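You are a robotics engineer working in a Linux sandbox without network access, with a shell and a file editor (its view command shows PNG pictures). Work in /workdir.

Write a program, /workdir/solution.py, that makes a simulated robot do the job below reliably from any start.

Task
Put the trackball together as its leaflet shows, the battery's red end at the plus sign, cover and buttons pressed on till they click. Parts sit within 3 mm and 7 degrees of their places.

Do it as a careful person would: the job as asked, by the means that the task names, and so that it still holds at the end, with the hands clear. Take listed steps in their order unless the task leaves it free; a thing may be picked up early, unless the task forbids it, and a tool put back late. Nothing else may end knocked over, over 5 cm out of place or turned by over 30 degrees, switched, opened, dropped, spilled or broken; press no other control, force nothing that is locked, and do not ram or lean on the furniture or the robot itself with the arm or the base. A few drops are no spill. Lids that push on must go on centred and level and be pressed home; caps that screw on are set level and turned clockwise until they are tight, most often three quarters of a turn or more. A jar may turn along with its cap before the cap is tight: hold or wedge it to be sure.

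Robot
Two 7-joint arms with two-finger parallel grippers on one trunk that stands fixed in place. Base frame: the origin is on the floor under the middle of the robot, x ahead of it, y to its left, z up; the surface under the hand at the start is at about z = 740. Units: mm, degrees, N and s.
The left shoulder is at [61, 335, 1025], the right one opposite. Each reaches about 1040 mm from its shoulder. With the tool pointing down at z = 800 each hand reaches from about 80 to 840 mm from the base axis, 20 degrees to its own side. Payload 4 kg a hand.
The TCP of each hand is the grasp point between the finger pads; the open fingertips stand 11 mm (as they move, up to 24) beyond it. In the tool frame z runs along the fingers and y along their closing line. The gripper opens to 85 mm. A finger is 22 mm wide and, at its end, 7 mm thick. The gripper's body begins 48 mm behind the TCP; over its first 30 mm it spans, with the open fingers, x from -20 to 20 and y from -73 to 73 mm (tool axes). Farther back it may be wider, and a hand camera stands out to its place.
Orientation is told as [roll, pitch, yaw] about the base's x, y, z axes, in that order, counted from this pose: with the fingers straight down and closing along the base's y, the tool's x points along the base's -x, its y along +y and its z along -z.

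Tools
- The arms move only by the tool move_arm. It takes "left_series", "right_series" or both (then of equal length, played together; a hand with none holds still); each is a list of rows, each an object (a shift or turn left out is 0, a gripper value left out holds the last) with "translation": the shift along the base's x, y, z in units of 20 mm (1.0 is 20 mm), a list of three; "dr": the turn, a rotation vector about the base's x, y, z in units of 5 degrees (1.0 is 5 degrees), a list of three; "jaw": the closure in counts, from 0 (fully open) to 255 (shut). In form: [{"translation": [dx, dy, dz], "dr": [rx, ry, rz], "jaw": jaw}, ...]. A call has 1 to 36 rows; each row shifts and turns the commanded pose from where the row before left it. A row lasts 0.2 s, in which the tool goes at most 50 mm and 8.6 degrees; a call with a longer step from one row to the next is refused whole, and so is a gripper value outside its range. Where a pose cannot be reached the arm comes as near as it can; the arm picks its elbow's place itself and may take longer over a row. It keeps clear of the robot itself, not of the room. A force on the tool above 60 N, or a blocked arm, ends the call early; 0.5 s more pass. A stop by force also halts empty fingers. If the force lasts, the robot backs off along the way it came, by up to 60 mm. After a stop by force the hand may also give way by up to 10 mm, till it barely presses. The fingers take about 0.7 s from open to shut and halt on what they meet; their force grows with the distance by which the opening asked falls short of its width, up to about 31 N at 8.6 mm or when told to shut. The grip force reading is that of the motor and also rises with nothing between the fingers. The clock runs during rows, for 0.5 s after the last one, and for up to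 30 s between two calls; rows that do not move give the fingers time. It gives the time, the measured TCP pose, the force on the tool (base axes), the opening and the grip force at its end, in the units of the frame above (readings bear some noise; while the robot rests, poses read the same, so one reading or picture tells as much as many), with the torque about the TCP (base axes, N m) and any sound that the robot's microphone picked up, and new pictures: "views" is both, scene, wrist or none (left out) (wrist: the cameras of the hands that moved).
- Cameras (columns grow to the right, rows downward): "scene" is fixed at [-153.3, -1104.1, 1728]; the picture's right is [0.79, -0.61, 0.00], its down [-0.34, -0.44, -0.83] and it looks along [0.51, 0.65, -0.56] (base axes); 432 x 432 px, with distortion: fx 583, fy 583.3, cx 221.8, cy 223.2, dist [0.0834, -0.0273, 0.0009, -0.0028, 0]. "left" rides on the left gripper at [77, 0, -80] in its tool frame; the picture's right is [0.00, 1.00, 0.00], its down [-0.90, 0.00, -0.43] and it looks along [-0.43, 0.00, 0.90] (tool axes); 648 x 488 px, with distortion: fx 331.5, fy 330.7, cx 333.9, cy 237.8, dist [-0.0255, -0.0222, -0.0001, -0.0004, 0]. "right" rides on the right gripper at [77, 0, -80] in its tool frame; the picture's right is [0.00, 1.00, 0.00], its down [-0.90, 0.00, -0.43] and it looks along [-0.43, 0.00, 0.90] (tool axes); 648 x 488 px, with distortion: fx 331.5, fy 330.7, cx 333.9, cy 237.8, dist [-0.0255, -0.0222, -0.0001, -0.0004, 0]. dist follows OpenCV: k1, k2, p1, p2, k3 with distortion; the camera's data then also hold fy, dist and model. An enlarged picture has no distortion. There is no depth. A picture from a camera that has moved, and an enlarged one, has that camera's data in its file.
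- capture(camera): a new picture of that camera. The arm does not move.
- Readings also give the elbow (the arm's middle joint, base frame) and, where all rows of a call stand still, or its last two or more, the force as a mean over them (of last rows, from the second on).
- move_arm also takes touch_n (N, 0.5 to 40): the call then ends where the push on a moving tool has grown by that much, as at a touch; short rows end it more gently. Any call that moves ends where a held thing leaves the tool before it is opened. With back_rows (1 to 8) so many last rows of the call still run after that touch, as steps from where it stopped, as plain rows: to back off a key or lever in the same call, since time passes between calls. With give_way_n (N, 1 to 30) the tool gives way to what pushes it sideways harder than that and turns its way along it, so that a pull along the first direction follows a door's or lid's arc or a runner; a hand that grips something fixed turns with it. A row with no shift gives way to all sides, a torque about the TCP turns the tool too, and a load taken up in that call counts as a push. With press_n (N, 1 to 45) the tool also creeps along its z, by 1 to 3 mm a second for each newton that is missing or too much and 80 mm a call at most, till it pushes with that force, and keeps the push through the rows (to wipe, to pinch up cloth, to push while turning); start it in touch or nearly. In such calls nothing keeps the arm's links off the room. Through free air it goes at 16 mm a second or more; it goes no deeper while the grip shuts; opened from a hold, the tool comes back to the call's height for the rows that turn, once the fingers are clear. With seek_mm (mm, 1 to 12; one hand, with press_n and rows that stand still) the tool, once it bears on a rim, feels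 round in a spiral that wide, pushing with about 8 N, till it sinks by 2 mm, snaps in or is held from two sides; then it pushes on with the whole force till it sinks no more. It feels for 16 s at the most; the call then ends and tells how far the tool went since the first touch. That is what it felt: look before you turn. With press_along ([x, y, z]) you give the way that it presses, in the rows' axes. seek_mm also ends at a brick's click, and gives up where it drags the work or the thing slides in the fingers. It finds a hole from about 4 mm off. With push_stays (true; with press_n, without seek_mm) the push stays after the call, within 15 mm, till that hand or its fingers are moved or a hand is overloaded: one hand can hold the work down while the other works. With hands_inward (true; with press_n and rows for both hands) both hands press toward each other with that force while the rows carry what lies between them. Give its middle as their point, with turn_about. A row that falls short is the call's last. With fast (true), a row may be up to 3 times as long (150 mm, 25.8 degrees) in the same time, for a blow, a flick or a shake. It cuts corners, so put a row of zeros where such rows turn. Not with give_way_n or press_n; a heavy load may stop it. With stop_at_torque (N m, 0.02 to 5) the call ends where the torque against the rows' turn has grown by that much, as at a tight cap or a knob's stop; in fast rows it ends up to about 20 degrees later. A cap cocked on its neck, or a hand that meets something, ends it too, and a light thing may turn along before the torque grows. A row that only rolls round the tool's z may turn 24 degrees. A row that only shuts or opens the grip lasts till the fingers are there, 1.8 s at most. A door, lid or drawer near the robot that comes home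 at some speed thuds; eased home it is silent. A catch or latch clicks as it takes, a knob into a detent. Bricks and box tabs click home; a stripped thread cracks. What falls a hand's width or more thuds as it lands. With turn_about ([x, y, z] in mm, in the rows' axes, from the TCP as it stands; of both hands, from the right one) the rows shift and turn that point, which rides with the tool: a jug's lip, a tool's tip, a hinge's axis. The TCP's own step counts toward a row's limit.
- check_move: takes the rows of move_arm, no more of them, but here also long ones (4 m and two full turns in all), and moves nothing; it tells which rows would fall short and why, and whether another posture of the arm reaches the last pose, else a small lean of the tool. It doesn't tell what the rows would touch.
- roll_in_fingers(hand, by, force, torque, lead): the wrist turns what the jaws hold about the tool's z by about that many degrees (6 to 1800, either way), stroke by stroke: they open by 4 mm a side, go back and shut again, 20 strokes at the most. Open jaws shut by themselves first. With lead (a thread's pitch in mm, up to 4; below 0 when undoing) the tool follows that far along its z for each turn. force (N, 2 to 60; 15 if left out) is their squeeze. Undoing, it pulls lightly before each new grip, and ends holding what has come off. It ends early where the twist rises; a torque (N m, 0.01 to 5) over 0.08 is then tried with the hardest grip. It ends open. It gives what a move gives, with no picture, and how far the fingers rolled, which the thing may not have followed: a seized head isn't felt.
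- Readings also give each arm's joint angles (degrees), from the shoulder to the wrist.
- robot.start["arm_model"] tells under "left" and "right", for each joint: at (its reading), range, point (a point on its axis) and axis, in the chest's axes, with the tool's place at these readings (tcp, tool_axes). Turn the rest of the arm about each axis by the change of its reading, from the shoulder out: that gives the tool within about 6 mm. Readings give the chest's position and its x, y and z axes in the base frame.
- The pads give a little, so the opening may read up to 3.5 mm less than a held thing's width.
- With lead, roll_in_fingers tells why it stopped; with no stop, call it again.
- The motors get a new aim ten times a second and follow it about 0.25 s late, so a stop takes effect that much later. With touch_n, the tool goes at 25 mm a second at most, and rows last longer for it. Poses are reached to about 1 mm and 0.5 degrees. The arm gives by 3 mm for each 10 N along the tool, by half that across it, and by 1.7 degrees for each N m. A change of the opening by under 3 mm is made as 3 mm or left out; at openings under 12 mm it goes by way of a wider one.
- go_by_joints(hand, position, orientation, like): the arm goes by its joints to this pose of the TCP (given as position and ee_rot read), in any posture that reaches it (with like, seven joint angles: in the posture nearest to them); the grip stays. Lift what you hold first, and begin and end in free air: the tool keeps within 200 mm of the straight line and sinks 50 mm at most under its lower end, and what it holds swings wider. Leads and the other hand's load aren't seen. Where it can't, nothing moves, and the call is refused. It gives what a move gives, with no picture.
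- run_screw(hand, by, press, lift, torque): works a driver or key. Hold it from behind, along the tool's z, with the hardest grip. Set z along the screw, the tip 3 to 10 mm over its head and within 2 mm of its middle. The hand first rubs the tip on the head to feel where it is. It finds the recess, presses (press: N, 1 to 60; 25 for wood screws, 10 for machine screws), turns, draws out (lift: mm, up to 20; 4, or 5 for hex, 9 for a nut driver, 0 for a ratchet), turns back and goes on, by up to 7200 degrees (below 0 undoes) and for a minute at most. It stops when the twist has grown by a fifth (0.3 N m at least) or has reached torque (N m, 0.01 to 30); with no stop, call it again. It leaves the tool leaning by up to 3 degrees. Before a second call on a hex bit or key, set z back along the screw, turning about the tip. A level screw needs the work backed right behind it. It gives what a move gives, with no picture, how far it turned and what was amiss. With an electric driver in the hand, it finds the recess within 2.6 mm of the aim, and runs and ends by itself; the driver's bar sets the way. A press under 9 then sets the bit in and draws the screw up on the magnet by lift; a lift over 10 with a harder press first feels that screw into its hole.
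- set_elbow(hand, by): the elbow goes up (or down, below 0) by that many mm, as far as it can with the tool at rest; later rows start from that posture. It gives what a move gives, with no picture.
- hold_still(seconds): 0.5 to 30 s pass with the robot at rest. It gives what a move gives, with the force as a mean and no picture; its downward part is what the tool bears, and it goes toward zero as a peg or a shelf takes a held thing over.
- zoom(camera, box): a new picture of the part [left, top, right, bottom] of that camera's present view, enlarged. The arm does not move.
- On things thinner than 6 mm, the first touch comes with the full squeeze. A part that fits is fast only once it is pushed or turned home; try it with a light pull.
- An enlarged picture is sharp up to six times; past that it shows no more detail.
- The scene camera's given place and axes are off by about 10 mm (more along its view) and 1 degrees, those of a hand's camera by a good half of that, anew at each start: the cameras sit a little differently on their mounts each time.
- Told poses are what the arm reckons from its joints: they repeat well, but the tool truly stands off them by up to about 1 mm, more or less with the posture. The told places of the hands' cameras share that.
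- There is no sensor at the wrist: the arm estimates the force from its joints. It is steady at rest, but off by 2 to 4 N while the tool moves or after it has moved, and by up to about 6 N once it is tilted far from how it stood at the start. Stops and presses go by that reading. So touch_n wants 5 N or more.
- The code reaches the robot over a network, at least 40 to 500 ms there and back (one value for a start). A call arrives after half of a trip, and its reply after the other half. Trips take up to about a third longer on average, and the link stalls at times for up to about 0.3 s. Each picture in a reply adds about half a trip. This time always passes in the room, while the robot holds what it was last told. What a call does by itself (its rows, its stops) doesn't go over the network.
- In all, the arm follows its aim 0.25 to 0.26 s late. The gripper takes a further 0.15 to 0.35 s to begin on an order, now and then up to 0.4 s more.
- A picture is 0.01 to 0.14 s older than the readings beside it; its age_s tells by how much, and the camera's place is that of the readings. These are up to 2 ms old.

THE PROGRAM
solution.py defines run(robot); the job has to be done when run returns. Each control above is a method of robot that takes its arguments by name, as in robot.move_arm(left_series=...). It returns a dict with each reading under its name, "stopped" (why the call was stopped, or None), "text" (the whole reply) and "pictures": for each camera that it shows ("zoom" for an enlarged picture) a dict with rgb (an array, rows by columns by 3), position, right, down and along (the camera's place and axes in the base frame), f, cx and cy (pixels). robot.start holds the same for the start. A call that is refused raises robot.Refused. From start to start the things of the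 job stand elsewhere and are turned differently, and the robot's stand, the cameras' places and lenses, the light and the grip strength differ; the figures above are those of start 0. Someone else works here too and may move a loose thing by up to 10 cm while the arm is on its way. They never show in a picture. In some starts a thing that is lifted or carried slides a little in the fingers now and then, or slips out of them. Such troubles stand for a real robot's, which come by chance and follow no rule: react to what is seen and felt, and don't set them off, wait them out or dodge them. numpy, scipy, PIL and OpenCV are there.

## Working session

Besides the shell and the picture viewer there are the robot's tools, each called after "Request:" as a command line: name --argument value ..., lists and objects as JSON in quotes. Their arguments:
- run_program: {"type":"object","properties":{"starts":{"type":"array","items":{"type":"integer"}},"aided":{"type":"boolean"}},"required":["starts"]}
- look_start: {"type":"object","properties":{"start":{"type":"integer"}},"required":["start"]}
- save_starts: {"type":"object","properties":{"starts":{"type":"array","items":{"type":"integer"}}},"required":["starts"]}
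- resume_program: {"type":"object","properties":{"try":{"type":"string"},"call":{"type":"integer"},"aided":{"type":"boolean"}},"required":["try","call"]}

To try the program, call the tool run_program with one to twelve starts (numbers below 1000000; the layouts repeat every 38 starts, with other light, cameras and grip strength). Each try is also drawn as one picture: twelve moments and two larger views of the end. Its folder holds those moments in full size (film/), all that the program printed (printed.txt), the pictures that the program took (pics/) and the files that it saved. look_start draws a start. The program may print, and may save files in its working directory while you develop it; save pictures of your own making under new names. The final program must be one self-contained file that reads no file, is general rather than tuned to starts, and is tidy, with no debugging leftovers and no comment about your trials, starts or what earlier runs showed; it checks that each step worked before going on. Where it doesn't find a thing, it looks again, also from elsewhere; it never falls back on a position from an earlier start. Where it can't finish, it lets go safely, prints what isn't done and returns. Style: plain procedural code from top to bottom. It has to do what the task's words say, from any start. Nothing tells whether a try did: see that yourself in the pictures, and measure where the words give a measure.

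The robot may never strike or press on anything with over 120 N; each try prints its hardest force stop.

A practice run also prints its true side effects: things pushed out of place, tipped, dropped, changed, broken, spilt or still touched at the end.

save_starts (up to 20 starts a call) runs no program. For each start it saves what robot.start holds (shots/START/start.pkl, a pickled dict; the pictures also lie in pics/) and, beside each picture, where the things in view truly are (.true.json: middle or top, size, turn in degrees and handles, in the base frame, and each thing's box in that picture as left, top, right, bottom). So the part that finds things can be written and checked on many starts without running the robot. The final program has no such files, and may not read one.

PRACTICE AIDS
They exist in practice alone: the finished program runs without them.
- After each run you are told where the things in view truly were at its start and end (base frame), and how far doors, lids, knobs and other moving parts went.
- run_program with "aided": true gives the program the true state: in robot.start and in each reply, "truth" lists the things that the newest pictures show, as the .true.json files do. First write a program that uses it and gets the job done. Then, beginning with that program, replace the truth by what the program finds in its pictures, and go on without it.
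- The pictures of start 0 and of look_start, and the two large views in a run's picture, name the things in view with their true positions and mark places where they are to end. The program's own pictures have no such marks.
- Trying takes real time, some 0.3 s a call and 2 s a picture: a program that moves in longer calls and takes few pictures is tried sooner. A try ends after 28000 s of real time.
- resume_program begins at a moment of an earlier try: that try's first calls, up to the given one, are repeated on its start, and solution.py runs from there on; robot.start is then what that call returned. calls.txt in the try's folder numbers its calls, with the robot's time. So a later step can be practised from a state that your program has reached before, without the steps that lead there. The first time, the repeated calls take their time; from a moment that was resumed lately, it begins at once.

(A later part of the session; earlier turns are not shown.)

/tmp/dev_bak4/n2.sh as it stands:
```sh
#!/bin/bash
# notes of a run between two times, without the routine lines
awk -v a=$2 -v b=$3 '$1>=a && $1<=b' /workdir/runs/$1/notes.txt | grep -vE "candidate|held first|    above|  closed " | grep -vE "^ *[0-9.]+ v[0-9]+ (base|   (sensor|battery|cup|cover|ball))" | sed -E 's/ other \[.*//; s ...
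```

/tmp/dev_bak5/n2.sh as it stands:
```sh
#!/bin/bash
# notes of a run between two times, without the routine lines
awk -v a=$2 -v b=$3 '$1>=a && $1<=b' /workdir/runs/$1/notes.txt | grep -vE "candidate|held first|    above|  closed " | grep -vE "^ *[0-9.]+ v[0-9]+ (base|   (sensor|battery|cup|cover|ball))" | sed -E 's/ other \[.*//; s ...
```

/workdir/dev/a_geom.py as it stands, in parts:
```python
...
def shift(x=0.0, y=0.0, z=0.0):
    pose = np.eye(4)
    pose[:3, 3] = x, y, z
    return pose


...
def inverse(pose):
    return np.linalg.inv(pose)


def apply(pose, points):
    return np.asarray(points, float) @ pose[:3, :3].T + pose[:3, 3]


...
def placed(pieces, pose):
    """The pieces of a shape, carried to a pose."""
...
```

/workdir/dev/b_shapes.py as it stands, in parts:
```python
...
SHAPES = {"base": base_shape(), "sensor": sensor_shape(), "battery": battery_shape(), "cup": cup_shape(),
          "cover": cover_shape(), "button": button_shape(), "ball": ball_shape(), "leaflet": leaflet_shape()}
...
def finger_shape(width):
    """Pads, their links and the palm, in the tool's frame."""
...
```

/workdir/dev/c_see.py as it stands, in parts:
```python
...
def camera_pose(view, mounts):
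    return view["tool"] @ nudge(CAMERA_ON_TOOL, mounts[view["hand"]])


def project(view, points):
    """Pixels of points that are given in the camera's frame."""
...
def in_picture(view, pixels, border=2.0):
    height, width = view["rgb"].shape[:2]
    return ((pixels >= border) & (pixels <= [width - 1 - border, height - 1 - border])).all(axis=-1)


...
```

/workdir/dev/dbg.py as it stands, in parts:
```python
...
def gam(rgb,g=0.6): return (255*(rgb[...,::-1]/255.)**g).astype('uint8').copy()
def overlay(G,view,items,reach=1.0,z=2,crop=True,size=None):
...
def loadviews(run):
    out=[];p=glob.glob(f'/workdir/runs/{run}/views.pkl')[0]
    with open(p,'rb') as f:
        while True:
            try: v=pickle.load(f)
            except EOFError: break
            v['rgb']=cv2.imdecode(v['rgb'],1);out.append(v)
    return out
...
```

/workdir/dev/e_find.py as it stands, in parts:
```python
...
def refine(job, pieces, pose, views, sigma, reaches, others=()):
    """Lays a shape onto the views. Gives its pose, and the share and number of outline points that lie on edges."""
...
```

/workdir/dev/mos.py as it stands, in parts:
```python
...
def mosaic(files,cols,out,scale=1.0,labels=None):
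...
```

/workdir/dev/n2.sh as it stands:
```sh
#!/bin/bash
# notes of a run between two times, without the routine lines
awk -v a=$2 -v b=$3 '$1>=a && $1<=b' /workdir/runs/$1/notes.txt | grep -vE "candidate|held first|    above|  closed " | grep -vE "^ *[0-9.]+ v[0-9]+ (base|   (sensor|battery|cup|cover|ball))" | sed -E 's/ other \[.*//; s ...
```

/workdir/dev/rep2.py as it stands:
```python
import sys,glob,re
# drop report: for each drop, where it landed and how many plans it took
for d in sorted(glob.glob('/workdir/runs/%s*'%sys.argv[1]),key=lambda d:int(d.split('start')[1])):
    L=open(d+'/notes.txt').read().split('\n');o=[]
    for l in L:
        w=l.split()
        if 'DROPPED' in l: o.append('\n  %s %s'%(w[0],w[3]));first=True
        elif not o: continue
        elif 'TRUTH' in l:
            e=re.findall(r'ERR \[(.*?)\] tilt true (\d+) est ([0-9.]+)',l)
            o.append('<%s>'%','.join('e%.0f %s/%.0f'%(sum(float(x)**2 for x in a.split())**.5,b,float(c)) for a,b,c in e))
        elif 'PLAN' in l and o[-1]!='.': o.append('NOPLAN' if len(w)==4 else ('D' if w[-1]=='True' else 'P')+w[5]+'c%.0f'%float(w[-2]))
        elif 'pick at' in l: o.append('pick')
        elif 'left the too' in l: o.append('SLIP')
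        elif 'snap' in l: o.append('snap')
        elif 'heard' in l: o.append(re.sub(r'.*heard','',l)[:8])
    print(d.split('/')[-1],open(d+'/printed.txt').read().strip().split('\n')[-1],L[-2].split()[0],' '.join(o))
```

Request:
run_program --starts '[26,28,30,31,34,37]' --aided true

```text
start 26: the program ran to its end; ended at 1044 s after 517 calls; force stops 0; side effects: none; picture: runs/036_start26/film.png
truly, at the start (base frame, mm): trackball base middle [679.0, 73.0, 754.0], turned -82.0 degrees; sensor board middle [627.0, 226.0, 745.0], turned 8.0 degrees; blue battery middle [690.0, 203.0, 751.0], turned -93.0 degrees; bearing cup middle [540.0, 275.0, 748.0], turned 143.0 degrees; trackball ball middle [708.0, -7.0, 762.0], turned -33.0 degrees; palm cover middle [574.0, -102.0, 752.0], turned -111.0 degrees; click button middle [661.0, -43.0, 758.0], turned -91.0 degrees; click button middle [675.0, -134.0, 751.0], turned 104.0 degrees; wax tin middle [601.0, 355.0, 758.0], turned -90.0 degrees; oil bottle middle [601.0, 428.0, 778.0], turned -90.0 degrees; card cradle middle [690.0, 203.0, 744.0], turned -93.0 degrees; polish bottle middle [601.0, 495.0, 793.0], turned -90.0 degrees; yellow switch box middle [406.0, -285.0, 758.0], turned -98.0 degrees; red spring box middle [501.0, -285.0, 758.0], turned -85.0 degrees; green damper box middle [596.0, -285.0, 758.0], turned -93.0 degrees; button holder middle [661.0, -65.0, 747.0], turned -91.0 degrees
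truly, at the end (base frame, mm): trackball base middle [679.0, 73.0, 754.0], turned -82.0 degrees; bearing cup middle [705.0, 77.0, 769.0], turned -141.0 degrees; trackball ball middle [705.0, 77.0, 782.0], turned 1.0 degrees; palm cover middle [636.0, 67.0, 763.0], turned 98.0 degrees; click button middle [695.0, 123.0, 763.0], turned 97.0 degrees; click button middle [707.0, 30.0, 763.0], turned 98.0 degrees; teal keycap box middle [396.0, -395.0, 758.0], turned -86.0 degrees; brown carton left bottom flap middle [391.0, -575.0, 748.0], turned to 0.0 degrees (shut 90.0, open 0.0); purple cable box middle [491.0, -395.0, 758.0], turned -96.0 degrees; brown carton left wall middle [476.0, -575.0, 748.0], turned to 2.0 degrees (shut 90.0, open 0.0); brown carton front bottom flap middle [387.0, -610.0, 742.0], turned to 0.0 degrees (shut 90.0, open 0.0); yellow switch box middle [406.0, -285.0, 758.0], turned -98.0 degrees; brown carton middle [476.0, -610.0, 742.0], turned -90.0 degrees; oil bottle middle [601.0, 428.0, 778.0], turned -90.0 degrees; orange stabiliser box middle [586.0, -395.0, 758.0], turned -87.0 degrees; red spring box middle [501.0, -285.0, 758.0], turned -85.0 degrees
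truly, parts that move: brown carton left bottom flap turns from 90 (shut) to 0 (open) degrees: 0 at the start, 0 to 0 on the way, 0 at the end; brown carton left wall turns from 90 (shut) to 0 (open) degrees: 2 at the start, 2 to 2 on the way, 2 at the end; brown carton front bottom flap turns from 90 (shut) to 0 (open) degrees: 0 at the start, 0 to 0 on the way, 0 at the end; brown carton front top flap turns from 90 (shut) to 0 (open) degrees: 0 at the start, 0 to 0 on the way, 0 at the end; brown carton left top flap turns from 90 (shut) to 0 (open) degrees: 0 at the start, 0 to 0 on the way, 0 at the end
85.9 SETBACK ['sensor']
162.6 SETBACK ['sensor']
211.1 SETBACK ['battery']
298.7 SETBACK ['battery']
346.8 SETBACK ['cup']
438.7 SETBACK ['cover']
550.0 SETBACK ['button']
709.9 SETBACK ['button']
808.2 SETBACK ['button']
830.0 SETBACK ['button']
961.7 SETBACK ['ball']
The trackball is assembled.

start 28: the program ran to its end; ended at 1407 s after 686 calls; force stops 0; side effects: none; picture: runs/036_start28/film.png
truly, at the start (base frame, mm): trackball base middle [581.0, 60.0, 754.0], turned -90.0 degrees; sensor board middle [520.0, 185.0, 745.0], turned -16.0 degrees; blue battery middle [535.0, 278.0, 747.0], turned -69.0 degrees; bearing cup middle [454.0, 93.0, 748.0], turned 65.0 degrees; trackball ball middle [649.0, -89.0, 766.0], turned -96.0 degrees; palm cover middle [478.0, -126.0, 752.0], turned 138.0 degrees; click button middle [467.0, -7.0, 751.0], turned -88.0 degrees; click button middle [574.0, -149.0, 751.0], turned 90.0 degrees; green damper box middle [496.0, -285.0, 758.0], turned -93.0 degrees; red spring box middle [401.0, -285.0, 758.0], turned -85.0 degrees; button holder middle [561.0, -85.0, 747.0], turned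 -90.0 degrees; orange stabiliser box middle [486.0, -395.0, 758.0], turned -87.0 degrees; ball stand middle [649.0, -89.0, 744.0], turned -96.0 degrees; yellow switch box middle [306.0, -285.0, 758.0], turned -98.0 degrees; purple cable box middle [391.0, -395.0, 758.0], turned -96.0 degrees; wax tin middle [501.0, 355.0, 758.0], turned -90.0 degrees
truly, at the end (base frame, mm): trackball base middle [579.0, 60.0, 754.0], turned -89.0 degrees; sensor board middle [604.0, 61.0, 755.0], turned 91.0 degrees; bearing cup middle [604.0, 60.0, 769.0], turned -80.0 degrees; palm cover middle [536.0, 59.0, 763.0], turned -89.0 degrees; click button middle [602.0, 14.0, 763.0], turned -89.0 degrees; click button middle [600.0, 108.0, 763.0], turned 91.0 degrees; polish bottle middle [501.0, 495.0, 793.0], turned -90.0 degrees; purple cable box middle [391.0, -395.0, 758.0], turned -96.0 degrees; oil bottle middle [501.0, 428.0, 778.0], turned -90.0 degrees; teal keycap box middle [296.0, -395.0, 758.0], turned -86.0 degrees; orange stabiliser box middle [484.0, -396.0, 758.0], turned -85.0 degrees; brown carton left wall middle [376.0, -575.0, 748.0], turned to 2.0 degrees (shut 90.0, open 0.0); brown carton left top flap middle [461.0, -575.0, 748.0], turned to 0.0 degrees (shut 90.0, open 0.0); brown carton left bottom flap middle [291.0, -575.0, 748.0], turned to 0.0 degrees (shut 90.0, open 0.0); wax tin middle [501.0, 355.0, 758.0], turned -90.0 degrees; brown carton middle [376.0, -610.0, 742.0], turned -90.0 degrees
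truly, parts that move: brown carton left wall turns from 90 (shut) to 0 (open) degrees: 2 at the start, 2 to 2 on the way, 2 at the end; brown carton left top flap turns from 90 (shut) to 0 (open) degrees: 0 at the start, 0 to 0 on the way, 0 at the end; brown carton left bottom flap turns from 90 (shut) to 0 (open) degrees: 0 at the start, 0 to 0 on the way, 0 at the end; brown carton front top flap turns from 90 (shut) to 0 (open) degrees: 0 at the start, 0 to 0 on the way, 0 at the end; brown carton back top flap turns from 90 (shut) to 0 (open) degrees: 0 at the start, 0 to 0 on the way, 0 at the end
93.3 SETBACK ['sensor']
177.6 SETBACK ['sensor']
225.3 SETBACK ['battery']
322.2 SETBACK ['cup']
377.4 SETBACK ['cup']
430.7 SETBACK ['cup']
486.9 SETBACK ['cup']
542.4 SETBACK ['cup']
599.8 SETBACK ['cup']
691.5 SETBACK ['cover']
807.1 SETBACK ['button']
923.9 SETBACK ['button']
1006.9 SETBACK ['button']
1082.6 SETBACK ['ball']
1130.9 SETBACK ['ball']
1170.1 SETBACK ['ball']
1190.6 SETBACK ['ball']
1255.0 SETBACK ['ball']
1321.5 SETBACK ['ball']
1390.8 SETBACK ['ball']
Not fitted: ball

start 30: the program ran to its end; ended at 949 s after 459 calls; force stops 0; side effects: none; picture: runs/036_start30/film.png
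truly, at the start (base frame, mm): trackball base middle [541.0, 16.0, 754.0], turned 11.0 degrees; sensor board middle [463.0, 167.0, 745.0], turned 145.0 degrees; blue battery middle [646.0, 220.0, 747.0], turned -120.0 degrees; bearing cup middle [566.0, 207.0, 748.0], turned -19.0 degrees; trackball ball middle [639.0, -183.0, 762.0], turned -158.0 degrees; palm cover middle [474.0, -137.0, 752.0], turned -47.0 degrees; click button middle [560.0, -105.0, 758.0], turned -93.0 degrees; click button middle [558.0, -149.0, 758.0], turned -93.0 degrees; green damper box middle [496.0, -335.0, 758.0], turned -93.0 degrees; red spring box middle [401.0, -335.0, 758.0], turned -85.0 degrees; orange stabiliser box middle [486.0, -445.0, 758.0], turned -87.0 degrees; wax tin middle [501.0, 305.0, 758.0], turned -90.0 degrees; card cradle middle [641.0, 150.0, 744.0], turned -90.0 degrees; button holder middle [559.0, -127.0, 747.0], turned -93.0 degrees; ball stand middle [631.0, -135.0, 744.0], turned -90.0 degrees; oil bottle middle [501.0, 378.0, 778.0], turned -90.0 degrees
truly, at the end (base frame, mm): trackball base middle [541.0, 16.0, 754.0], turned 11.0 degrees; sensor board middle [536.0, 42.0, 755.0], turned 10.0 degrees; bearing cup middle [536.0, 41.0, 769.0], turned -58.0 degrees; trackball ball middle [536.0, 41.0, 782.0], turned -129.0 degrees; palm cover middle [549.0, -26.0, 763.0], turned 11.0 degrees; click button middle [490.0, 29.0, 763.0], turned 10.0 degrees; click button middle [583.0, 46.0, 763.0], turned -169.0 degrees; polish bottle middle [501.0, 445.0, 793.0], turned -90.0 degrees; purple cable box middle [391.0, -445.0, 758.0], turned -96.0 degrees; teal keycap box middle [296.0, -445.0, 758.0], turned -86.0 degrees; orange stabiliser box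 middle [486.0, -445.0, 758.0], turned -87.0 degrees; oil bottle middle [501.0, 378.0, 778.0], turned -90.0 degrees; red spring box middle [401.0, -335.0, 758.0], turned -85.0 degrees; yellow switch box middle [306.0, -335.0, 758.0], turned -98.0 degrees; brown carton left wall middle [376.0, -625.0, 748.0], turned to 2.0 degrees (shut 90.0, open 0.0); green damper box middle [496.0, -335.0, 758.0], turned -93.0 degrees
truly, parts that move: brown carton left wall turns from 90 (shut) to 0 (open) degrees: 2 at the start, 2 to 2 on the way, 2 at the end; brown carton left top flap turns from 90 (shut) to 0 (open) degrees: 0 at the start, 0 to 0 on the way, 0 at the end
92.7 SETBACK ['sensor']
199.1 SETBACK ['battery']
310.0 SETBACK ['cup']
420.5 SETBACK ['cover']
549.2 SETBACK ['button']
696.3 SETBACK ['button']
789.2 SETBACK ['button']
862.6 SETBACK ['ball']
The trackball is assembled.

start 31: the program ran to its end; ended at 3292 s after 1205 calls; force stops 0; side effects: none; picture: runs/036_start31/film.png
truly, at the start (base frame, mm): trackball base middle [523.0, 126.0, 754.0], turned 74.0 degrees; sensor board middle [643.0, 186.0, 745.0], turned 62.0 degrees; blue battery middle [631.0, 291.0, 751.0], turned -99.0 degrees; bearing cup middle [506.0, 292.0, 748.0], turned -111.0 degrees; trackball ball middle [624.0, -37.0, 766.0], turned -90.0 degrees; palm cover middle [543.0, -108.0, 752.0], turned 175.0 degrees; click button middle [525.0, 9.0, 758.0], turned -92.0 degrees; click button middle [524.0, -35.0, 758.0], turned -92.0 degrees; oil bottle middle [501.0, 478.0, 778.0], turned -90.0 degrees; wax tin middle [501.0, 405.0, 758.0], turned -90.0 degrees; polish bottle middle [501.0, 545.0, 793.0], turned -90.0 degrees; green damper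 box middle [496.0, -235.0, 758.0], turned -93.0 degrees; red spring box middle [401.0, -235.0, 758.0], turned -85.0 degrees; card cradle middle [631.0, 291.0, 744.0], turned -99.0 degrees; button holder middle [524.0, -13.0, 747.0], turned -92.0 degrees; ball stand middle [624.0, -37.0, 744.0], turned -90.0 degrees
truly, at the end (base frame, mm): trackball base middle [523.0, 126.0, 754.0], turned 74.0 degrees; sensor board middle [497.0, 133.0, 755.0], turned -106.0 degrees; blue battery middle [564.0, 115.0, 757.0], turned 75.0 degrees; bearing cup middle [498.0, 133.0, 769.0], turned 24.0 degrees; trackball ball middle [624.0, -37.0, 766.0], turned -90.0 degrees; palm cover middle [554.0, 273.0, 758.0], turned -179.0 degrees; click button middle [525.0, 9.0, 758.0], turned -91.0 degrees; click button middle [524.0, -35.0, 758.0], turned -92.0 degrees; polish bottle middle [501.0, 545.0, 793.0], turned -90.0 degrees; oil bottle middle [501.0, 478.0, 778.0], turned -90.0 degrees; brown carton left wall middle [376.0, -525.0, 748.0], turned to 2.0 degrees (shut 90.0, open 0.0); brown carton left top flap middle [461.0, -525.0, 748.0], turned to 0.0 degrees (shut 90.0, open 0.0); purple cable box middle [391.0, -345.0, 758.0], turned -96.0 degrees; brown carton left bottom flap middle [291.0, -525.0, 748.0], turned to 0.0 degrees (shut 90.0, open 0.0); brown carton middle [376.0, -560.0, 742.0], turned -90.0 degrees; wax tin middle [501.0, 405.0, 758.0], turned -90.0 degrees
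truly, parts that move: brown carton left wall turns from 90 (shut) to 0 (open) degrees: 2 at the start, 2 to 2 on the way, 2 at the end; brown carton left top flap turns from 90 (shut) to 0 (open) degrees: 0 at the start, 0 to 0 on the way, 0 at the end; brown carton left bottom flap turns from 90 (shut) to 0 (open) degrees: 0 at the start, 0 to 0 on the way, 0 at the end; brown carton front bottom flap turns from 90 (shut) to 0 (open) degrees: 0 at the start, 0 to 0 on the way, 0 at the end; brown carton front top flap turns from 90 (shut) to 0 (open) degrees: 0 at the start, 0 to 0 on the way, 0 at the end
120.7 SETBACK ['sensor']
224.2 SETBACK ['sensor']
289.0 SETBACK ['battery']
404.7 SETBACK ['cup']
546.9 SETBACK ['cover']
626.6 SETBACK ['cover']
716.9 SETBACK ['cover']
783.3 SETBACK ['cover']
876.2 SETBACK ['cover']
968.4 SETBACK ['cover']
1062.6 SETBACK ['cover']
1157.0 SETBACK ['cover']
1248.7 SETBACK ['cover']
1342.1 SETBACK ['cover']
1433.7 SETBACK ['cover']
1525.0 SETBACK ['cover']
1616.3 SETBACK ['cover']
1706.0 SETBACK ['cover']
1796.4 SETBACK ['cover']
1886.6 SETBACK ['cover']
1977.7 SETBACK ['cover']
2068.4 SETBACK ['cover']
2158.3 SETBACK ['cover']
2261.2 SETBACK ['cover']
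2286.2 SETBACK ['cover']
2373.7 SETBACK ['cover']
2422.6 SETBACK ['cover']
2509.5 SETBACK ['cover']
2558.5 SETBACK ['cover']
2648.9 SETBACK ['cover']
2740.6 SETBACK ['cover']
2831.2 SETBACK ['cover']
2921.0 SETBACK ['cover']
3011.7 SETBACK ['cover']
3100.4 SETBACK ['cover']
3191.0 SETBACK ['cover']
3281.6 SETBACK ['cover']
Not fitted: cover, button, button, ball

start 34: the program ran to its end; ended at 1033 s after 510 calls; force stops 0; side effects: none; picture: runs/036_start34/film.png
truly, at the start (base frame, mm): trackball base middle [587.0, -37.0, 754.0], turned -91.0 degrees; sensor board middle [487.0, 116.0, 745.0], turned -113.0 degrees; blue battery middle [597.0, 72.0, 751.0], turned -84.0 degrees; bearing cup middle [558.0, 163.0, 748.0], turned -55.0 degrees; trackball ball middle [640.0, -237.0, 762.0], turned -61.0 degrees; palm cover middle [475.0, -195.0, 752.0], turned 93.0 degrees; click button middle [474.0, -87.0, 751.0], turned 133.0 degrees; click button middle [598.0, -163.0, 751.0], turned -21.0 degrees; green damper box middle [496.0, -385.0, 758.0], turned -93.0 degrees; button holder middle [561.0, -185.0, 747.0], turned -90.0 degrees; red spring box middle [401.0, -385.0, 758.0], turned -85.0 degrees; ball stand middle [631.0, -185.0, 744.0], turned -90.0 degrees; wax tin middle [501.0, 255.0, 758.0], turned -90.0 degrees; yellow switch box middle [306.0, -385.0, 758.0], turned -98.0 degrees; oil bottle middle [501.0, 328.0, 778.0], turned -90.0 degrees; orange stabiliser box middle [486.0, -495.0, 758.0], turned -87.0 degrees
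truly, at the end (base frame, mm): trackball base middle [587.0, -37.0, 754.0], turned -91.0 degrees; sensor board middle [613.0, -36.0, 755.0], turned 90.0 degrees; bearing cup middle [613.0, -37.0, 769.0], turned -165.0 degrees; trackball ball middle [613.0, -37.0, 782.0], turned 23.0 degrees; palm cover middle [544.0, -36.0, 763.0], turned 89.0 degrees; click button middle [608.0, -84.0, 763.0], turned -90.0 degrees; click button middle [609.0, 10.0, 763.0], turned -90.0 degrees; purple cable box middle [391.0, -495.0, 758.0], turned -96.0 degrees; polish bottle middle [501.0, 395.0, 793.0], turned -90.0 degrees; teal keycap box middle [296.0, -495.0, 758.0], turned -86.0 degrees; red spring box middle [401.0, -385.0, 758.0], turned -85.0 degrees; orange stabiliser box middle [486.0, -495.0, 758.0], turned -87.0 degrees; yellow switch box middle [306.0, -385.0, 758.0], turned -98.0 degrees; green damper box middle [496.0, -385.0, 758.0], turned -93.0 degrees; oil bottle middle [501.0, 328.0, 778.0], turned -90.0 degrees; brown carton left wall middle [376.0, -675.0, 748.0], turned to 2.0 degrees (shut 90.0, open 0.0)
truly, parts that move: brown carton left wall turns from 90 (shut) to 0 (open) degrees: 2 at the start, 2 to 2 on the way, 2 at the end
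87.5 SETBACK ['sensor']
188.2 SETBACK ['battery']
286.2 SETBACK ['cup']
374.0 SETBACK ['cover']
492.9 SETBACK ['button']
575.0 SETBACK ['button']
667.0 SETBACK ['button']
712.4 SETBACK ['button']
795.9 SETBACK ['button']
862.5 SETBACK ['button']
954.7 SETBACK ['ball']
The trackball is assembled.

start 37: the program ran to its end; ended at 1271 s after 652 calls; force stops 0; side effects: none; picture: runs/036_start37/film.png
truly, at the start (base frame, mm): trackball base middle [653.0, 67.0, 754.0], turned 144.0 degrees; sensor board middle [556.0, 282.0, 745.0], turned -98.0 degrees; blue battery middle [711.0, 262.0, 747.0], turned 164.0 degrees; bearing cup middle [621.0, 261.0, 748.0], turned 99.0 degrees; trackball ball middle [733.0, -105.0, 766.0], turned -85.0 degrees; palm cover middle [576.0, -78.0, 752.0], turned -12.0 degrees; click button middle [661.0, -63.0, 758.0], turned -90.0 degrees; click button middle [662.0, -151.0, 751.0], turned 64.0 degrees; wax tin middle [601.0, 355.0, 758.0], turned -90.0 degrees; red spring box middle [501.0, -285.0, 758.0], turned -85.0 degrees; oil bottle middle [601.0, 428.0, 778.0], turned -90.0 degrees; yellow switch box middle [406.0, -285.0, 758.0], turned -98.0 degrees; green damper box middle [596.0, -285.0, 758.0], turned -93.0 degrees; polish bottle middle [601.0, 495.0, 793.0], turned -90.0 degrees; purple cable box middle [491.0, -395.0, 758.0], turned -96.0 degrees; orange stabiliser box middle [586.0, -395.0, 758.0], turned -87.0 degrees
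truly, at the end (base frame, mm): trackball base middle [653.0, 66.0, 754.0], turned 144.0 degrees; sensor board middle [638.0, 45.0, 755.0], turned -36.0 degrees; bearing cup middle [637.0, 46.0, 769.0], turned 148.0 degrees; trackball ball middle [637.0, 46.0, 782.0], turned 8.0 degrees; palm cover middle [679.0, 101.0, 763.0], turned -36.0 degrees; click button middle [602.0, 76.0, 763.0], turned -36.0 degrees; click button middle [678.0, 21.0, 763.0], turned 144.0 degrees; teal keycap box middle [396.0, -395.0, 758.0], turned -86.0 degrees; brown carton left bottom flap middle [391.0, -575.0, 748.0], turned to 0.0 degrees (shut 90.0, open 0.0); purple cable box middle [491.0, -395.0, 758.0], turned -96.0 degrees; brown carton left wall middle [476.0, -575.0, 748.0], turned to 2.0 degrees (shut 90.0, open 0.0); brown carton front bottom flap middle [387.0, -610.0, 742.0], turned to 0.0 degrees (shut 90.0, open 0.0); yellow switch box middle [406.0, -285.0, 758.0], turned -98.0 degrees; polish bottle middle [601.0, 495.0, 793.0], turned -90.0 degrees; brown carton middle [476.0, -610.0, 742.0], turned -90.0 degrees; oil bottle middle [601.0, 428.0, 778.0], turned -90.0 degrees
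truly, parts that move: brown carton left bottom flap turns from 90 (shut) to 0 (open) degrees: 0 at the start, 0 to 0 on the way, 0 at the end; brown carton left wall turns from 90 (shut) to 0 (open) degrees: 2 at the start, 2 to 2 on the way, 2 at the end; brown carton front bottom flap turns from 90 (shut) to 0 (open) degrees: 0 at the start, 0 to 0 on the way, 0 at the end
87.9 SETBACK ['sensor']
146.3 SETBACK ['sensor']
237.9 SETBACK ['battery']
293.5 SETBACK ['battery']
348.3 SETBACK ['battery']
408.9 SETBACK ['battery']
470.1 SETBACK ['battery']
568.4 SETBACK ['cup']
681.7 SETBACK ['cover']
771.2 SETBACK ['cover']
880.4 SETBACK ['button']
1027.8 SETBACK ['button']
1095.1 SETBACK ['button']
1193.1 SETBACK ['ball']
The trackball is assembled.
```

```bash
cd /workdir/dev && python3 rep2.py 036 | cut -c1-330
```

```text
036_start26 The trackball is assembled. 1037.7 
  85.9 sensor <e0 0/0> D18c8 pick P24c1 pick P14c3 pick 
  211.1 battery <e1 18/2> D14c12 pick P14c1 pick P52c0 pick 
  346.8 cup <e0 0/0> P52c0 pick P38c0 pick 
  438.7 cover <e2 15/9> P78c2 pick snap P52c4 pick 
  550.0 button <e0 0/0,e1 49/48> P20c6 pick snap D20c12 pick 
  709.9 button <e1 180/180> D52c28 pick P52c12 <e1 90/90> P52c13 pick snap P44c2 pick 
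  961.7 ball <e1 92/0> P44c1 pick
036_start28 Not fitted: ball 1390.8 
  93.3 sensor <e1 16/17> D18c8 pick P24c1 pick P14c1 pick 
  225.3 battery <e0 25/24> P14c2 pick P52c13 <e624 0/107> P52c15 <e616 0/106> P52c14 <e637 0/65> P52c5 <e1 0/0> P52c0 pick 
  542.4 cup <e567 24/73> P52c6 <e1 24/24> P52c1 pick P38c0 pick 
  691.5 cover <e1 0/0> P38c0 pick snap P20c3 pick 
  807.1 button <e1 0/0,e2 3/7> P20c3 pick snap P20c5 pick 
  923.9 button <e0 90/88> D12c21 pick P52c11 pick snap P44c1 pick 
  1082.6 ball <e1554 122/0> P44c1 <e1554 122/0> P44c1 <> NOPLAN <> NOPLAN <> NOPLAN <> NOPLAN
036_start30 The trackball is assembled. 942.9 
  92.7 sensor <e1 0/0> P24c1 pick P14c1 pick 
  199.1 battery <e2 30/0> P14c15 pick P52c0 pick 
  310.0 cup <e1 13/12> P52c0 pick P38c0 pick 
  420.5 cover <e1 0/0> P38c0 pick snap P20c5 pick 
  549.2 button <e1 0/0,e1 180/180> P20c5 pick snap D52c32 pick 
  696.3 button <e1 90/90> D52c18 pick P20c3 pick snap P44c1 pick 
  862.6 ball <e1 0/0> P44c1 pick
036_start31 Not fitted: cover, button, button, ball 3281.6 
  120.7 sensor <e1 0/1> D18c7 pick P24c2 pick P14c3 pick 
  289.0 battery <e1 89/15> P14c4 pick P52c0 pick 
  404.7 cup <e1 15/15> P52c0 pick P38c2 pick 
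  546.9 cover <e1 167/166> D73c24 <e2 167/167> D73c26 pick P78c10 pick <e1 83/90> P78c10 pick <e2 83/90> P78c10 pick <e1 83/90> P78c10 pick <e1 83/90> P78c10 pick <e1 83/90> P78c10 pick <e1 83/90> P78c10 pick <e1 83/90> P78c10 pick <e1 83/90> P78c10 pick <e1 83/90> P78c10 pick <e1 83/90> P78c10 pick <e2 83/90> P78c10 pick <e2 83
036_start34 The trackball is assembled. 1026.9 
  87.5 sensor <e1 0/0> P24c2 pick P14c3 pick 
  188.2 battery <e2 23/19> P14c2 pick P52c0 pick 
  286.2 cup <e1 13/13> P52c0 pick P38c0 pick 
  374.0 cover <e0 0/0> P78c2 pick snap P20c5 pick 
  492.9 button <e1 155/156,e1 90/90> D22c18 pick P52c12 pick snap D20c33 D20c32 pick 
  712.4 button <e1 180/180> D20c32 pick D52c29 pick P52c12 pick snap P44c1 pick 
  954.7 ball <e1 19/0> P44c1 pick
036_start37 The trackball is assembled. 1264.6 
  87.9 sensor <e1 15/16> P24c3 pick SLIP <e1 0/0> P24c1 pick P14c13 pick 
  237.9 battery <e1 91/0> P14c14 pick <e2 91/0> P14c4 pick <e2 91/0> P14c6 pick <e1 91/0> P14c7 pick <e2 91/0> P14c10 pick P52c0 pick 
  568.4 cup <e1 26/26> P52c1 pick P38c0 pick 
  681.7 cover <e2 59/58> P78c8 pick <e1 0/0> P38c0 pick snap P52c3 pick 
  880.4 button <e1 0/0,e1 180/180> P20c5 pick snap D52c30 pick 
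  1027.8 button <e1 90/90> P52c14 pick <e1 0/0> P20c3 pick snap P44c1 pick 
  1193.1 ball <e2 114/0> P44c1 pick
```

```bash
cd /workdir/dev && ./n2.sh 036_start31 640 790 175 | grep -v "   button" | head -44; echo; ./n2.sh 036_start37 262 412 175 | grep -v "   button" | grep -E "PLAN|pick at|down|STOP|closed|grip|lowered|held|inspect"| head -30
```

```text
656.4 v100 base [-0.21 -0.21 -0.51 -0.01 0.01 -0.16] 0.89 667
656.4 v100 button [523.35 -33.99 747. ] -1.23 up [0. 0. 1.]
656.4 v100 button [524.73 9.83 747. ] -1.28 up [0. 0. 1.]
656.4 v100 TRUTH cover [([582.0, 34.0, 760.0], 159.0, 167)] ['ERR [-0.57 0.47 -1.76] tilt true 167 est 166.8']
656.4 v100 PLAN cover left 73 [75.8 49.73 8.58] [180. -28. -0.] [3.18 0. 9.27] 25.51 True
690.2 v101 track cover 1 [-1.1 -0.88 0.65 3.7 -1.05 -0.25] 0.99 [0.04 0.06 0.19 0. 0. 0. ] 0.99
693.0 v102 track cover 1 [ 0.77 0.64 1.79 -3.26 0.85 0.36] 0.91 [ 0.39 0.06 -2.56 0. -0. -0.17] 0.80
693.0 v102 track cover 2 [-0.94 -0.25 1.1 1.54 -0.34 0.05] 0.93 [-0.18 -0.05 -0.7 0. -0. -0.07] 0.93
693.0 v102 pick at [580.58 31.31 770.39] 159.36 open 85 [([582.0, 34.0, 760.0], 159.0, 167)]
697.9 v102 down [ 0.51 0.34 -0.1 -0.41 0.01 0.13]
700.2 v103 grip [ 0.19 0.1 0.07 -0.08 -0.12 0.06] 0.98 ERR [-0.31 0.01 -0.03] tilt true 167 est 165.3
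702.8 v103 set down [572. 248. 758.]
708.8 v104 held [ 0.23 0.04 -0.21 0.01 -0.02 -0.05] 0.98 ERR [-0.36 0.14 -0.02] tilt true 92 est 90.0
713.2 v104 STOP 5 the force on the tool change
716.9 v104 SETBACK ['cover']
716.9 v104 PLAN cover right 78 [ 0.01 -41.99 0.12] [164.38 48. 0. ] [-14.86 0. 18.26] 10.41 False
719.9 v104 MISS left [-193.87 221.41 58.73 -29.73 -15.6 -122.18] [ 6.5 55.5 -1.4 33.9 -2.8 117.6 -8.4]
721.1 v104 MISS left [-192.27 221.31 55.83 -29.73 -15.6 -122.18] [ 5.5 55.3 -5.2 34.1 -0.3 117.6 -9.7]
722.4 v104 MISS left [-192.27 221.41 52.73 -29.14 -15.63 -122.14] [ 5.3 54.8 -5.3 34.4 -0.5 117.4 -9.6]
738.9 v105 track cover 1 [ 3.48 0. -3.87 0.5 9.19 0.72] 0.99 [-0.87 -0.6 1.53 -0. -0. 0.4 ] 0.77
741.5 v106 track cover 1 [-0.15 0.39 1.11 0.04 -3.65 0.32] 0.99 [-1.92 -0.49 2.21 -0.55 -5.55 -0.46] 0.63
741.5 v106 track cover 2 [-0.14 -0.15 -0.41 -0.46 2.06 -0.62] 0.98 [-1.66 -0.34 2.62 -0.13 -7.59 0.13] 0.64
741.5 v106 pick at [575.73 248.16 756.12] 90.47 open 85 [([564.0, 248.0, 758.0], -90.0, 83)]
747.0 v106 down [-0.04 0.78 0.16 0.29 0.03 -0.27]
749.4 v107 grip [-0.75 0.23 0.03 0.03 0.05 -0.19] 1.00 ERR [ 0.55 -0.01 0.03] tilt true 83 est 82.3
762.1 v108 held [ 0.37 -0. -0.52 0.05 0. -0.12] 0.97 ERR [-0.5 -0.14 -0.66] tilt true 0 est 0.3
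762.1 v109 base [0. 0. 0. 0. 0. 0.] 0.00 0
762.1 v109 set down [572.54 247.92 759.3 ]
774.1 v110 held [ 0.04 0.07 -0.11 0.02 -0.01 -0.14] 0.99 ERR [0.89 0.31 0.02] tilt true 90 est 89.8
779.5 v110 STOP 5 the force on the tool chang
783.3 v110 SETBACK ['cover']

264.3 v58 PLAN battery left 14 [146.55 -0. 0. ] [143.71 -0. 0. ] [ 0. 0. 20.49] 13.66 False
289.0 v60 pick at [739.64 219.71 747.1 ] 145.75 open 28 [([739.0, 221.0, 747.0], 145.0, 91)]
292.4 v60 down [-0.08 0.78 3.95 -0.15 -0.54 -0.05]
319.9 v69 PLAN battery left 14 [145.71 15. 0. ] [143.82 15. 0. ] [ 3. 0. 22.19] 4.02 False
344.1 v71 pick at [739.51 219.71 747.1 ] 145.42 open 28 [([739.0, 221.0, 747.0], 145.0, 91)]
347.4 v71 down [ 0.46 0.62 2.58 0.15 -0.44 -0.01]
374.6 v80 PLAN battery left 14 [-34.24 -10. 0. ] [-36.23 -10. 0. ] [-4.92 0. 21.35] 5.69 False
404.5 v82 pick at [740.11 219.84 747.1 ] 145.49 open 28 [([739.0, 221.0, 747.0], 145.0, 91)]
407.8 v82 down [ 0.78 0.14 3.56 0.04 -0.1 -0.11]
```

```bash
cd /workdir/dev && python3 - <<'EOF'
from dbg import *
A=loadviews('036_start31');B=loadviews('036_start37');C=loadviews('036_start28')
ims=[gam(v['rgb'],0.8) for v in (A[107],A[108],A[109],B[58],B[59],C[0])]
print([(k,v['clock']) for k,v in enumerate(C) if 225<v['clock']<380])
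ims=[cv2.resize(i,(430,324),interpolation=cv2.INTER_AREA) for i in ims]
mosaic(ims,3,'/tmp/a.png',1.0,['']*6)
EOF
awk '$1>=225 && $1<=380' /workdir/runs/036_start28/notes.txt | grep -E "candidate|   cup" | cut -c1-120 | tail -32
```

```text
[(42, 228.7), (43, 231.0), (44, 233.5), (45, 236.8), (46, 239.1), (47, 241.2), (48, 248.8), (49, 250.9), (50, 253.3), (51, 289.2), (52, 290.7), (53, 295.5), (54, 299.0), (55, 299.0), (56, 300.3), (57, 300.3), (58, 308.5), (59, 310.9), (60, 322.2), (61, 328.6), (62, 330.8), (63, 333.0), (64, 341.1), (65, 343.2), (66, 345.4), (67, 377.4)]
 253.3 v51   candidate [535.99  69.27 761.88] [-0.23  0.02  0.97] 0.72 384 0.38
 253.3 v51   candidate [453.75  92.57 740.99] [-0.01  0.    1.  ] 0.62 315 0.43
 253.3 v51   candidate [ 677.51 -485.83  813.73] [ 0.28  0.92 -0.29] 0.86 42 0.53
 253.3 v51   candidate [ 673.25 -503.78  745.64] [ 0.83 -0.13  0.54] 0.44 23 0.48
 253.3 v51   candidate [ 477.16 -125.88  740.73] [0.01 0.02 1.  ] 0.94 484 0.86
 253.3 v51   candidate [ 462.46 -112.72  740.84] [0.01 0.03 1.  ] 0.46 202 0.33
 253.3 v51   candidate [466.94  -7.17 740.03] [-0.    0.01  1.  ] 0.97 431 0.86
 253.3 v51   candidate [ 573.21 -149.6   740.1 ] [-0.   -0.01  1.  ] 0.83 388 0.78
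 253.3 v51   candidate [ 482.73 -437.43  739.94] [-0.03  0.01  1.  ] 0.50 42 0.62
 253.3 v51   candidate [ 482.07 -423.43  749.14] [-0.01  0.99  0.14] 0.53 56 0.54
 253.3 v51   candidate [ 487.39 -422.73  749.73] [-0.01  1.   -0.02] 0.48 64 0.52
 253.3 v51   candidate [ 480.42 -343.99  751.72] [ 0.01 -0.15  0.99] 0.44 96 0.49
 253.3 v51   candidate [481.52  -7.65 740.36] [ 0.05 -0.04  1.  ] 0.42 199 0.48
 253.3 v51   candidate [503.58 358.11 762.94] [ 0. -0.  1.] 0.46 33 0.84
 253.3 v51   candidate [648.71 -89.81 766.51] [-0.   -0.01  1.  ] 0.85 209 0.74
 253.3 v51    cup [ 677.51 -485.83  813.73] 142.43 up [ 0.28  0.92 -0.29]
 345.4 v67   candidate [578.66  60.62 740.  ] [-0. -0.  1.] 0.78 1640 0.83
 345.4 v67   candidate [453.84  93.5  737.7 ] [-0.01  0.02  1.  ] 0.56 132 0.47
 345.4 v67   candidate [ 681.09 -490.38  809.56] [-0.09  0.95 -0.29] 0.78 42 0.52
 345.4 v67   candidate [ 414.16 -308.45  801.08] [-0.45  0.89  0.09] 0.52 47 0.52
 345.4 v67   candidate [ 667.38 -509.64  755.78] [ 0.76 -0.48 -0.43] 0.72 61 0.48
 345.4 v67   candidate [ 424.65 -181.31  755.81] [-0.85 -0.37 -0.37] 0.41 43 0.44
 345.4 v67   candidate [ 477.   -125.64  739.25] [-0.    0.03  1.  ] 0.97 394 0.91
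 345.4 v67   candidate [ 460.92 -111.52  738.87] [-0.01  0.03  1.  ] 0.44 151 0.37
 345.4 v67   candidate [468.64  -7.51 736.27] [ 0.14 -0.03  0.99] 0.96 192 0.83
 345.4 v67   candidate [ 573.1  -150.12  739.67] [-0.01 -0.07  1.  ] 0.75 320 0.78
 345.4 v67   candidate [ 482.83 -437.56  739.82] [-0.02  0.01  1.  ] 0.49 41 0.62
 345.4 v67   candidate [ 482.18 -423.22  749.43] [0.02 0.99 0.12] 0.53 55 0.55
 345.4 v67   candidate [ 518.6  -423.53  748.83] [ 0.04  1.   -0.01] 0.43 59 0.52
 345.4 v67   candidate [ 480.12 -343.97  750.45] [ 0.01 -0.14  0.99] 0.40 89 0.49
 345.4 v67   candidate [648.67 -89.39 765.92] [-0.  0.  1.] 0.85 164 0.75
 345.4 v67    cup [ 681.09 -490.38  809.56] 149.17 up [-0.09  0.95 -0.29]
```

View /tmp/a.png

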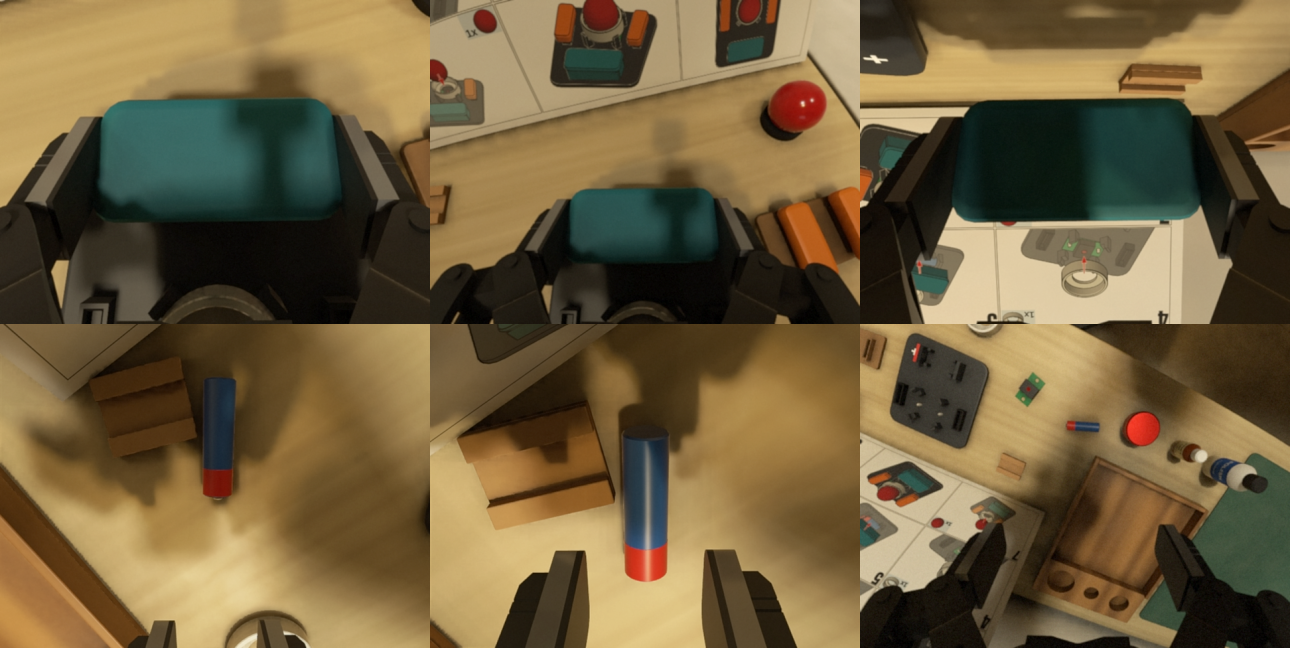

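```bash
cd /workdir/dev && cat > tmp_t.py <<'EOF'
from u10 import *
V=loadviews('036_start28');job={'mounts':V[61]['mounts']};p=shift(453.8,92.6,740)
ims=[];lab=[]
for k in [0,1,2,3,4,5,61,62,63,64,65,66]:
    v=V[k];cam=camera_pose(v,job['mounts'])
    if in_picture(v,project(v,apply(inverse(cam),p[:3,3])),-20):
        r=refine(job,SHAPES['cup'],p,[v],[.5,.5,.1,.1,.1,1],[1.5,1.5])
        ims.append(overlay(G,v,[(cam,SHAPES['cup'],p,placed(finger_shape(85),v['tool']))],1.5,4,size=260));lab.append('%d %.2f %d'%(k,r[1],r[2]))
mosaic(ims,4,'/tmp/a.png',1.0,lab)
EOF
python3 tmp_t.py; grep -E "PLAN cup|SETBACK|   cup" /workdir/runs/035_start180/notes.txt | head -5 | cut -c1-140
```

```text
  61.2 v14    cup [453.25  93.24 740.  ] 0.92 up [-0.  0.  1.]
 136.4 v32 PLAN cup left 52 [-149.08    0.     -0.01] [-90.19  -0.     0.  ] [ 0.   0.  24.8] 0.00 False
 142.6 v34 SETBACK ['cup']
 167.3 v40    cup [466.7  141.99 740.  ] -0.32 up [-0.  0.  1.]
 167.3 v40 PLAN cup left 52 [-150.32   -0.     -0.  ] [-90.04  -0.     0.  ] [ 0.   0.  24.8] 0.00 False
```

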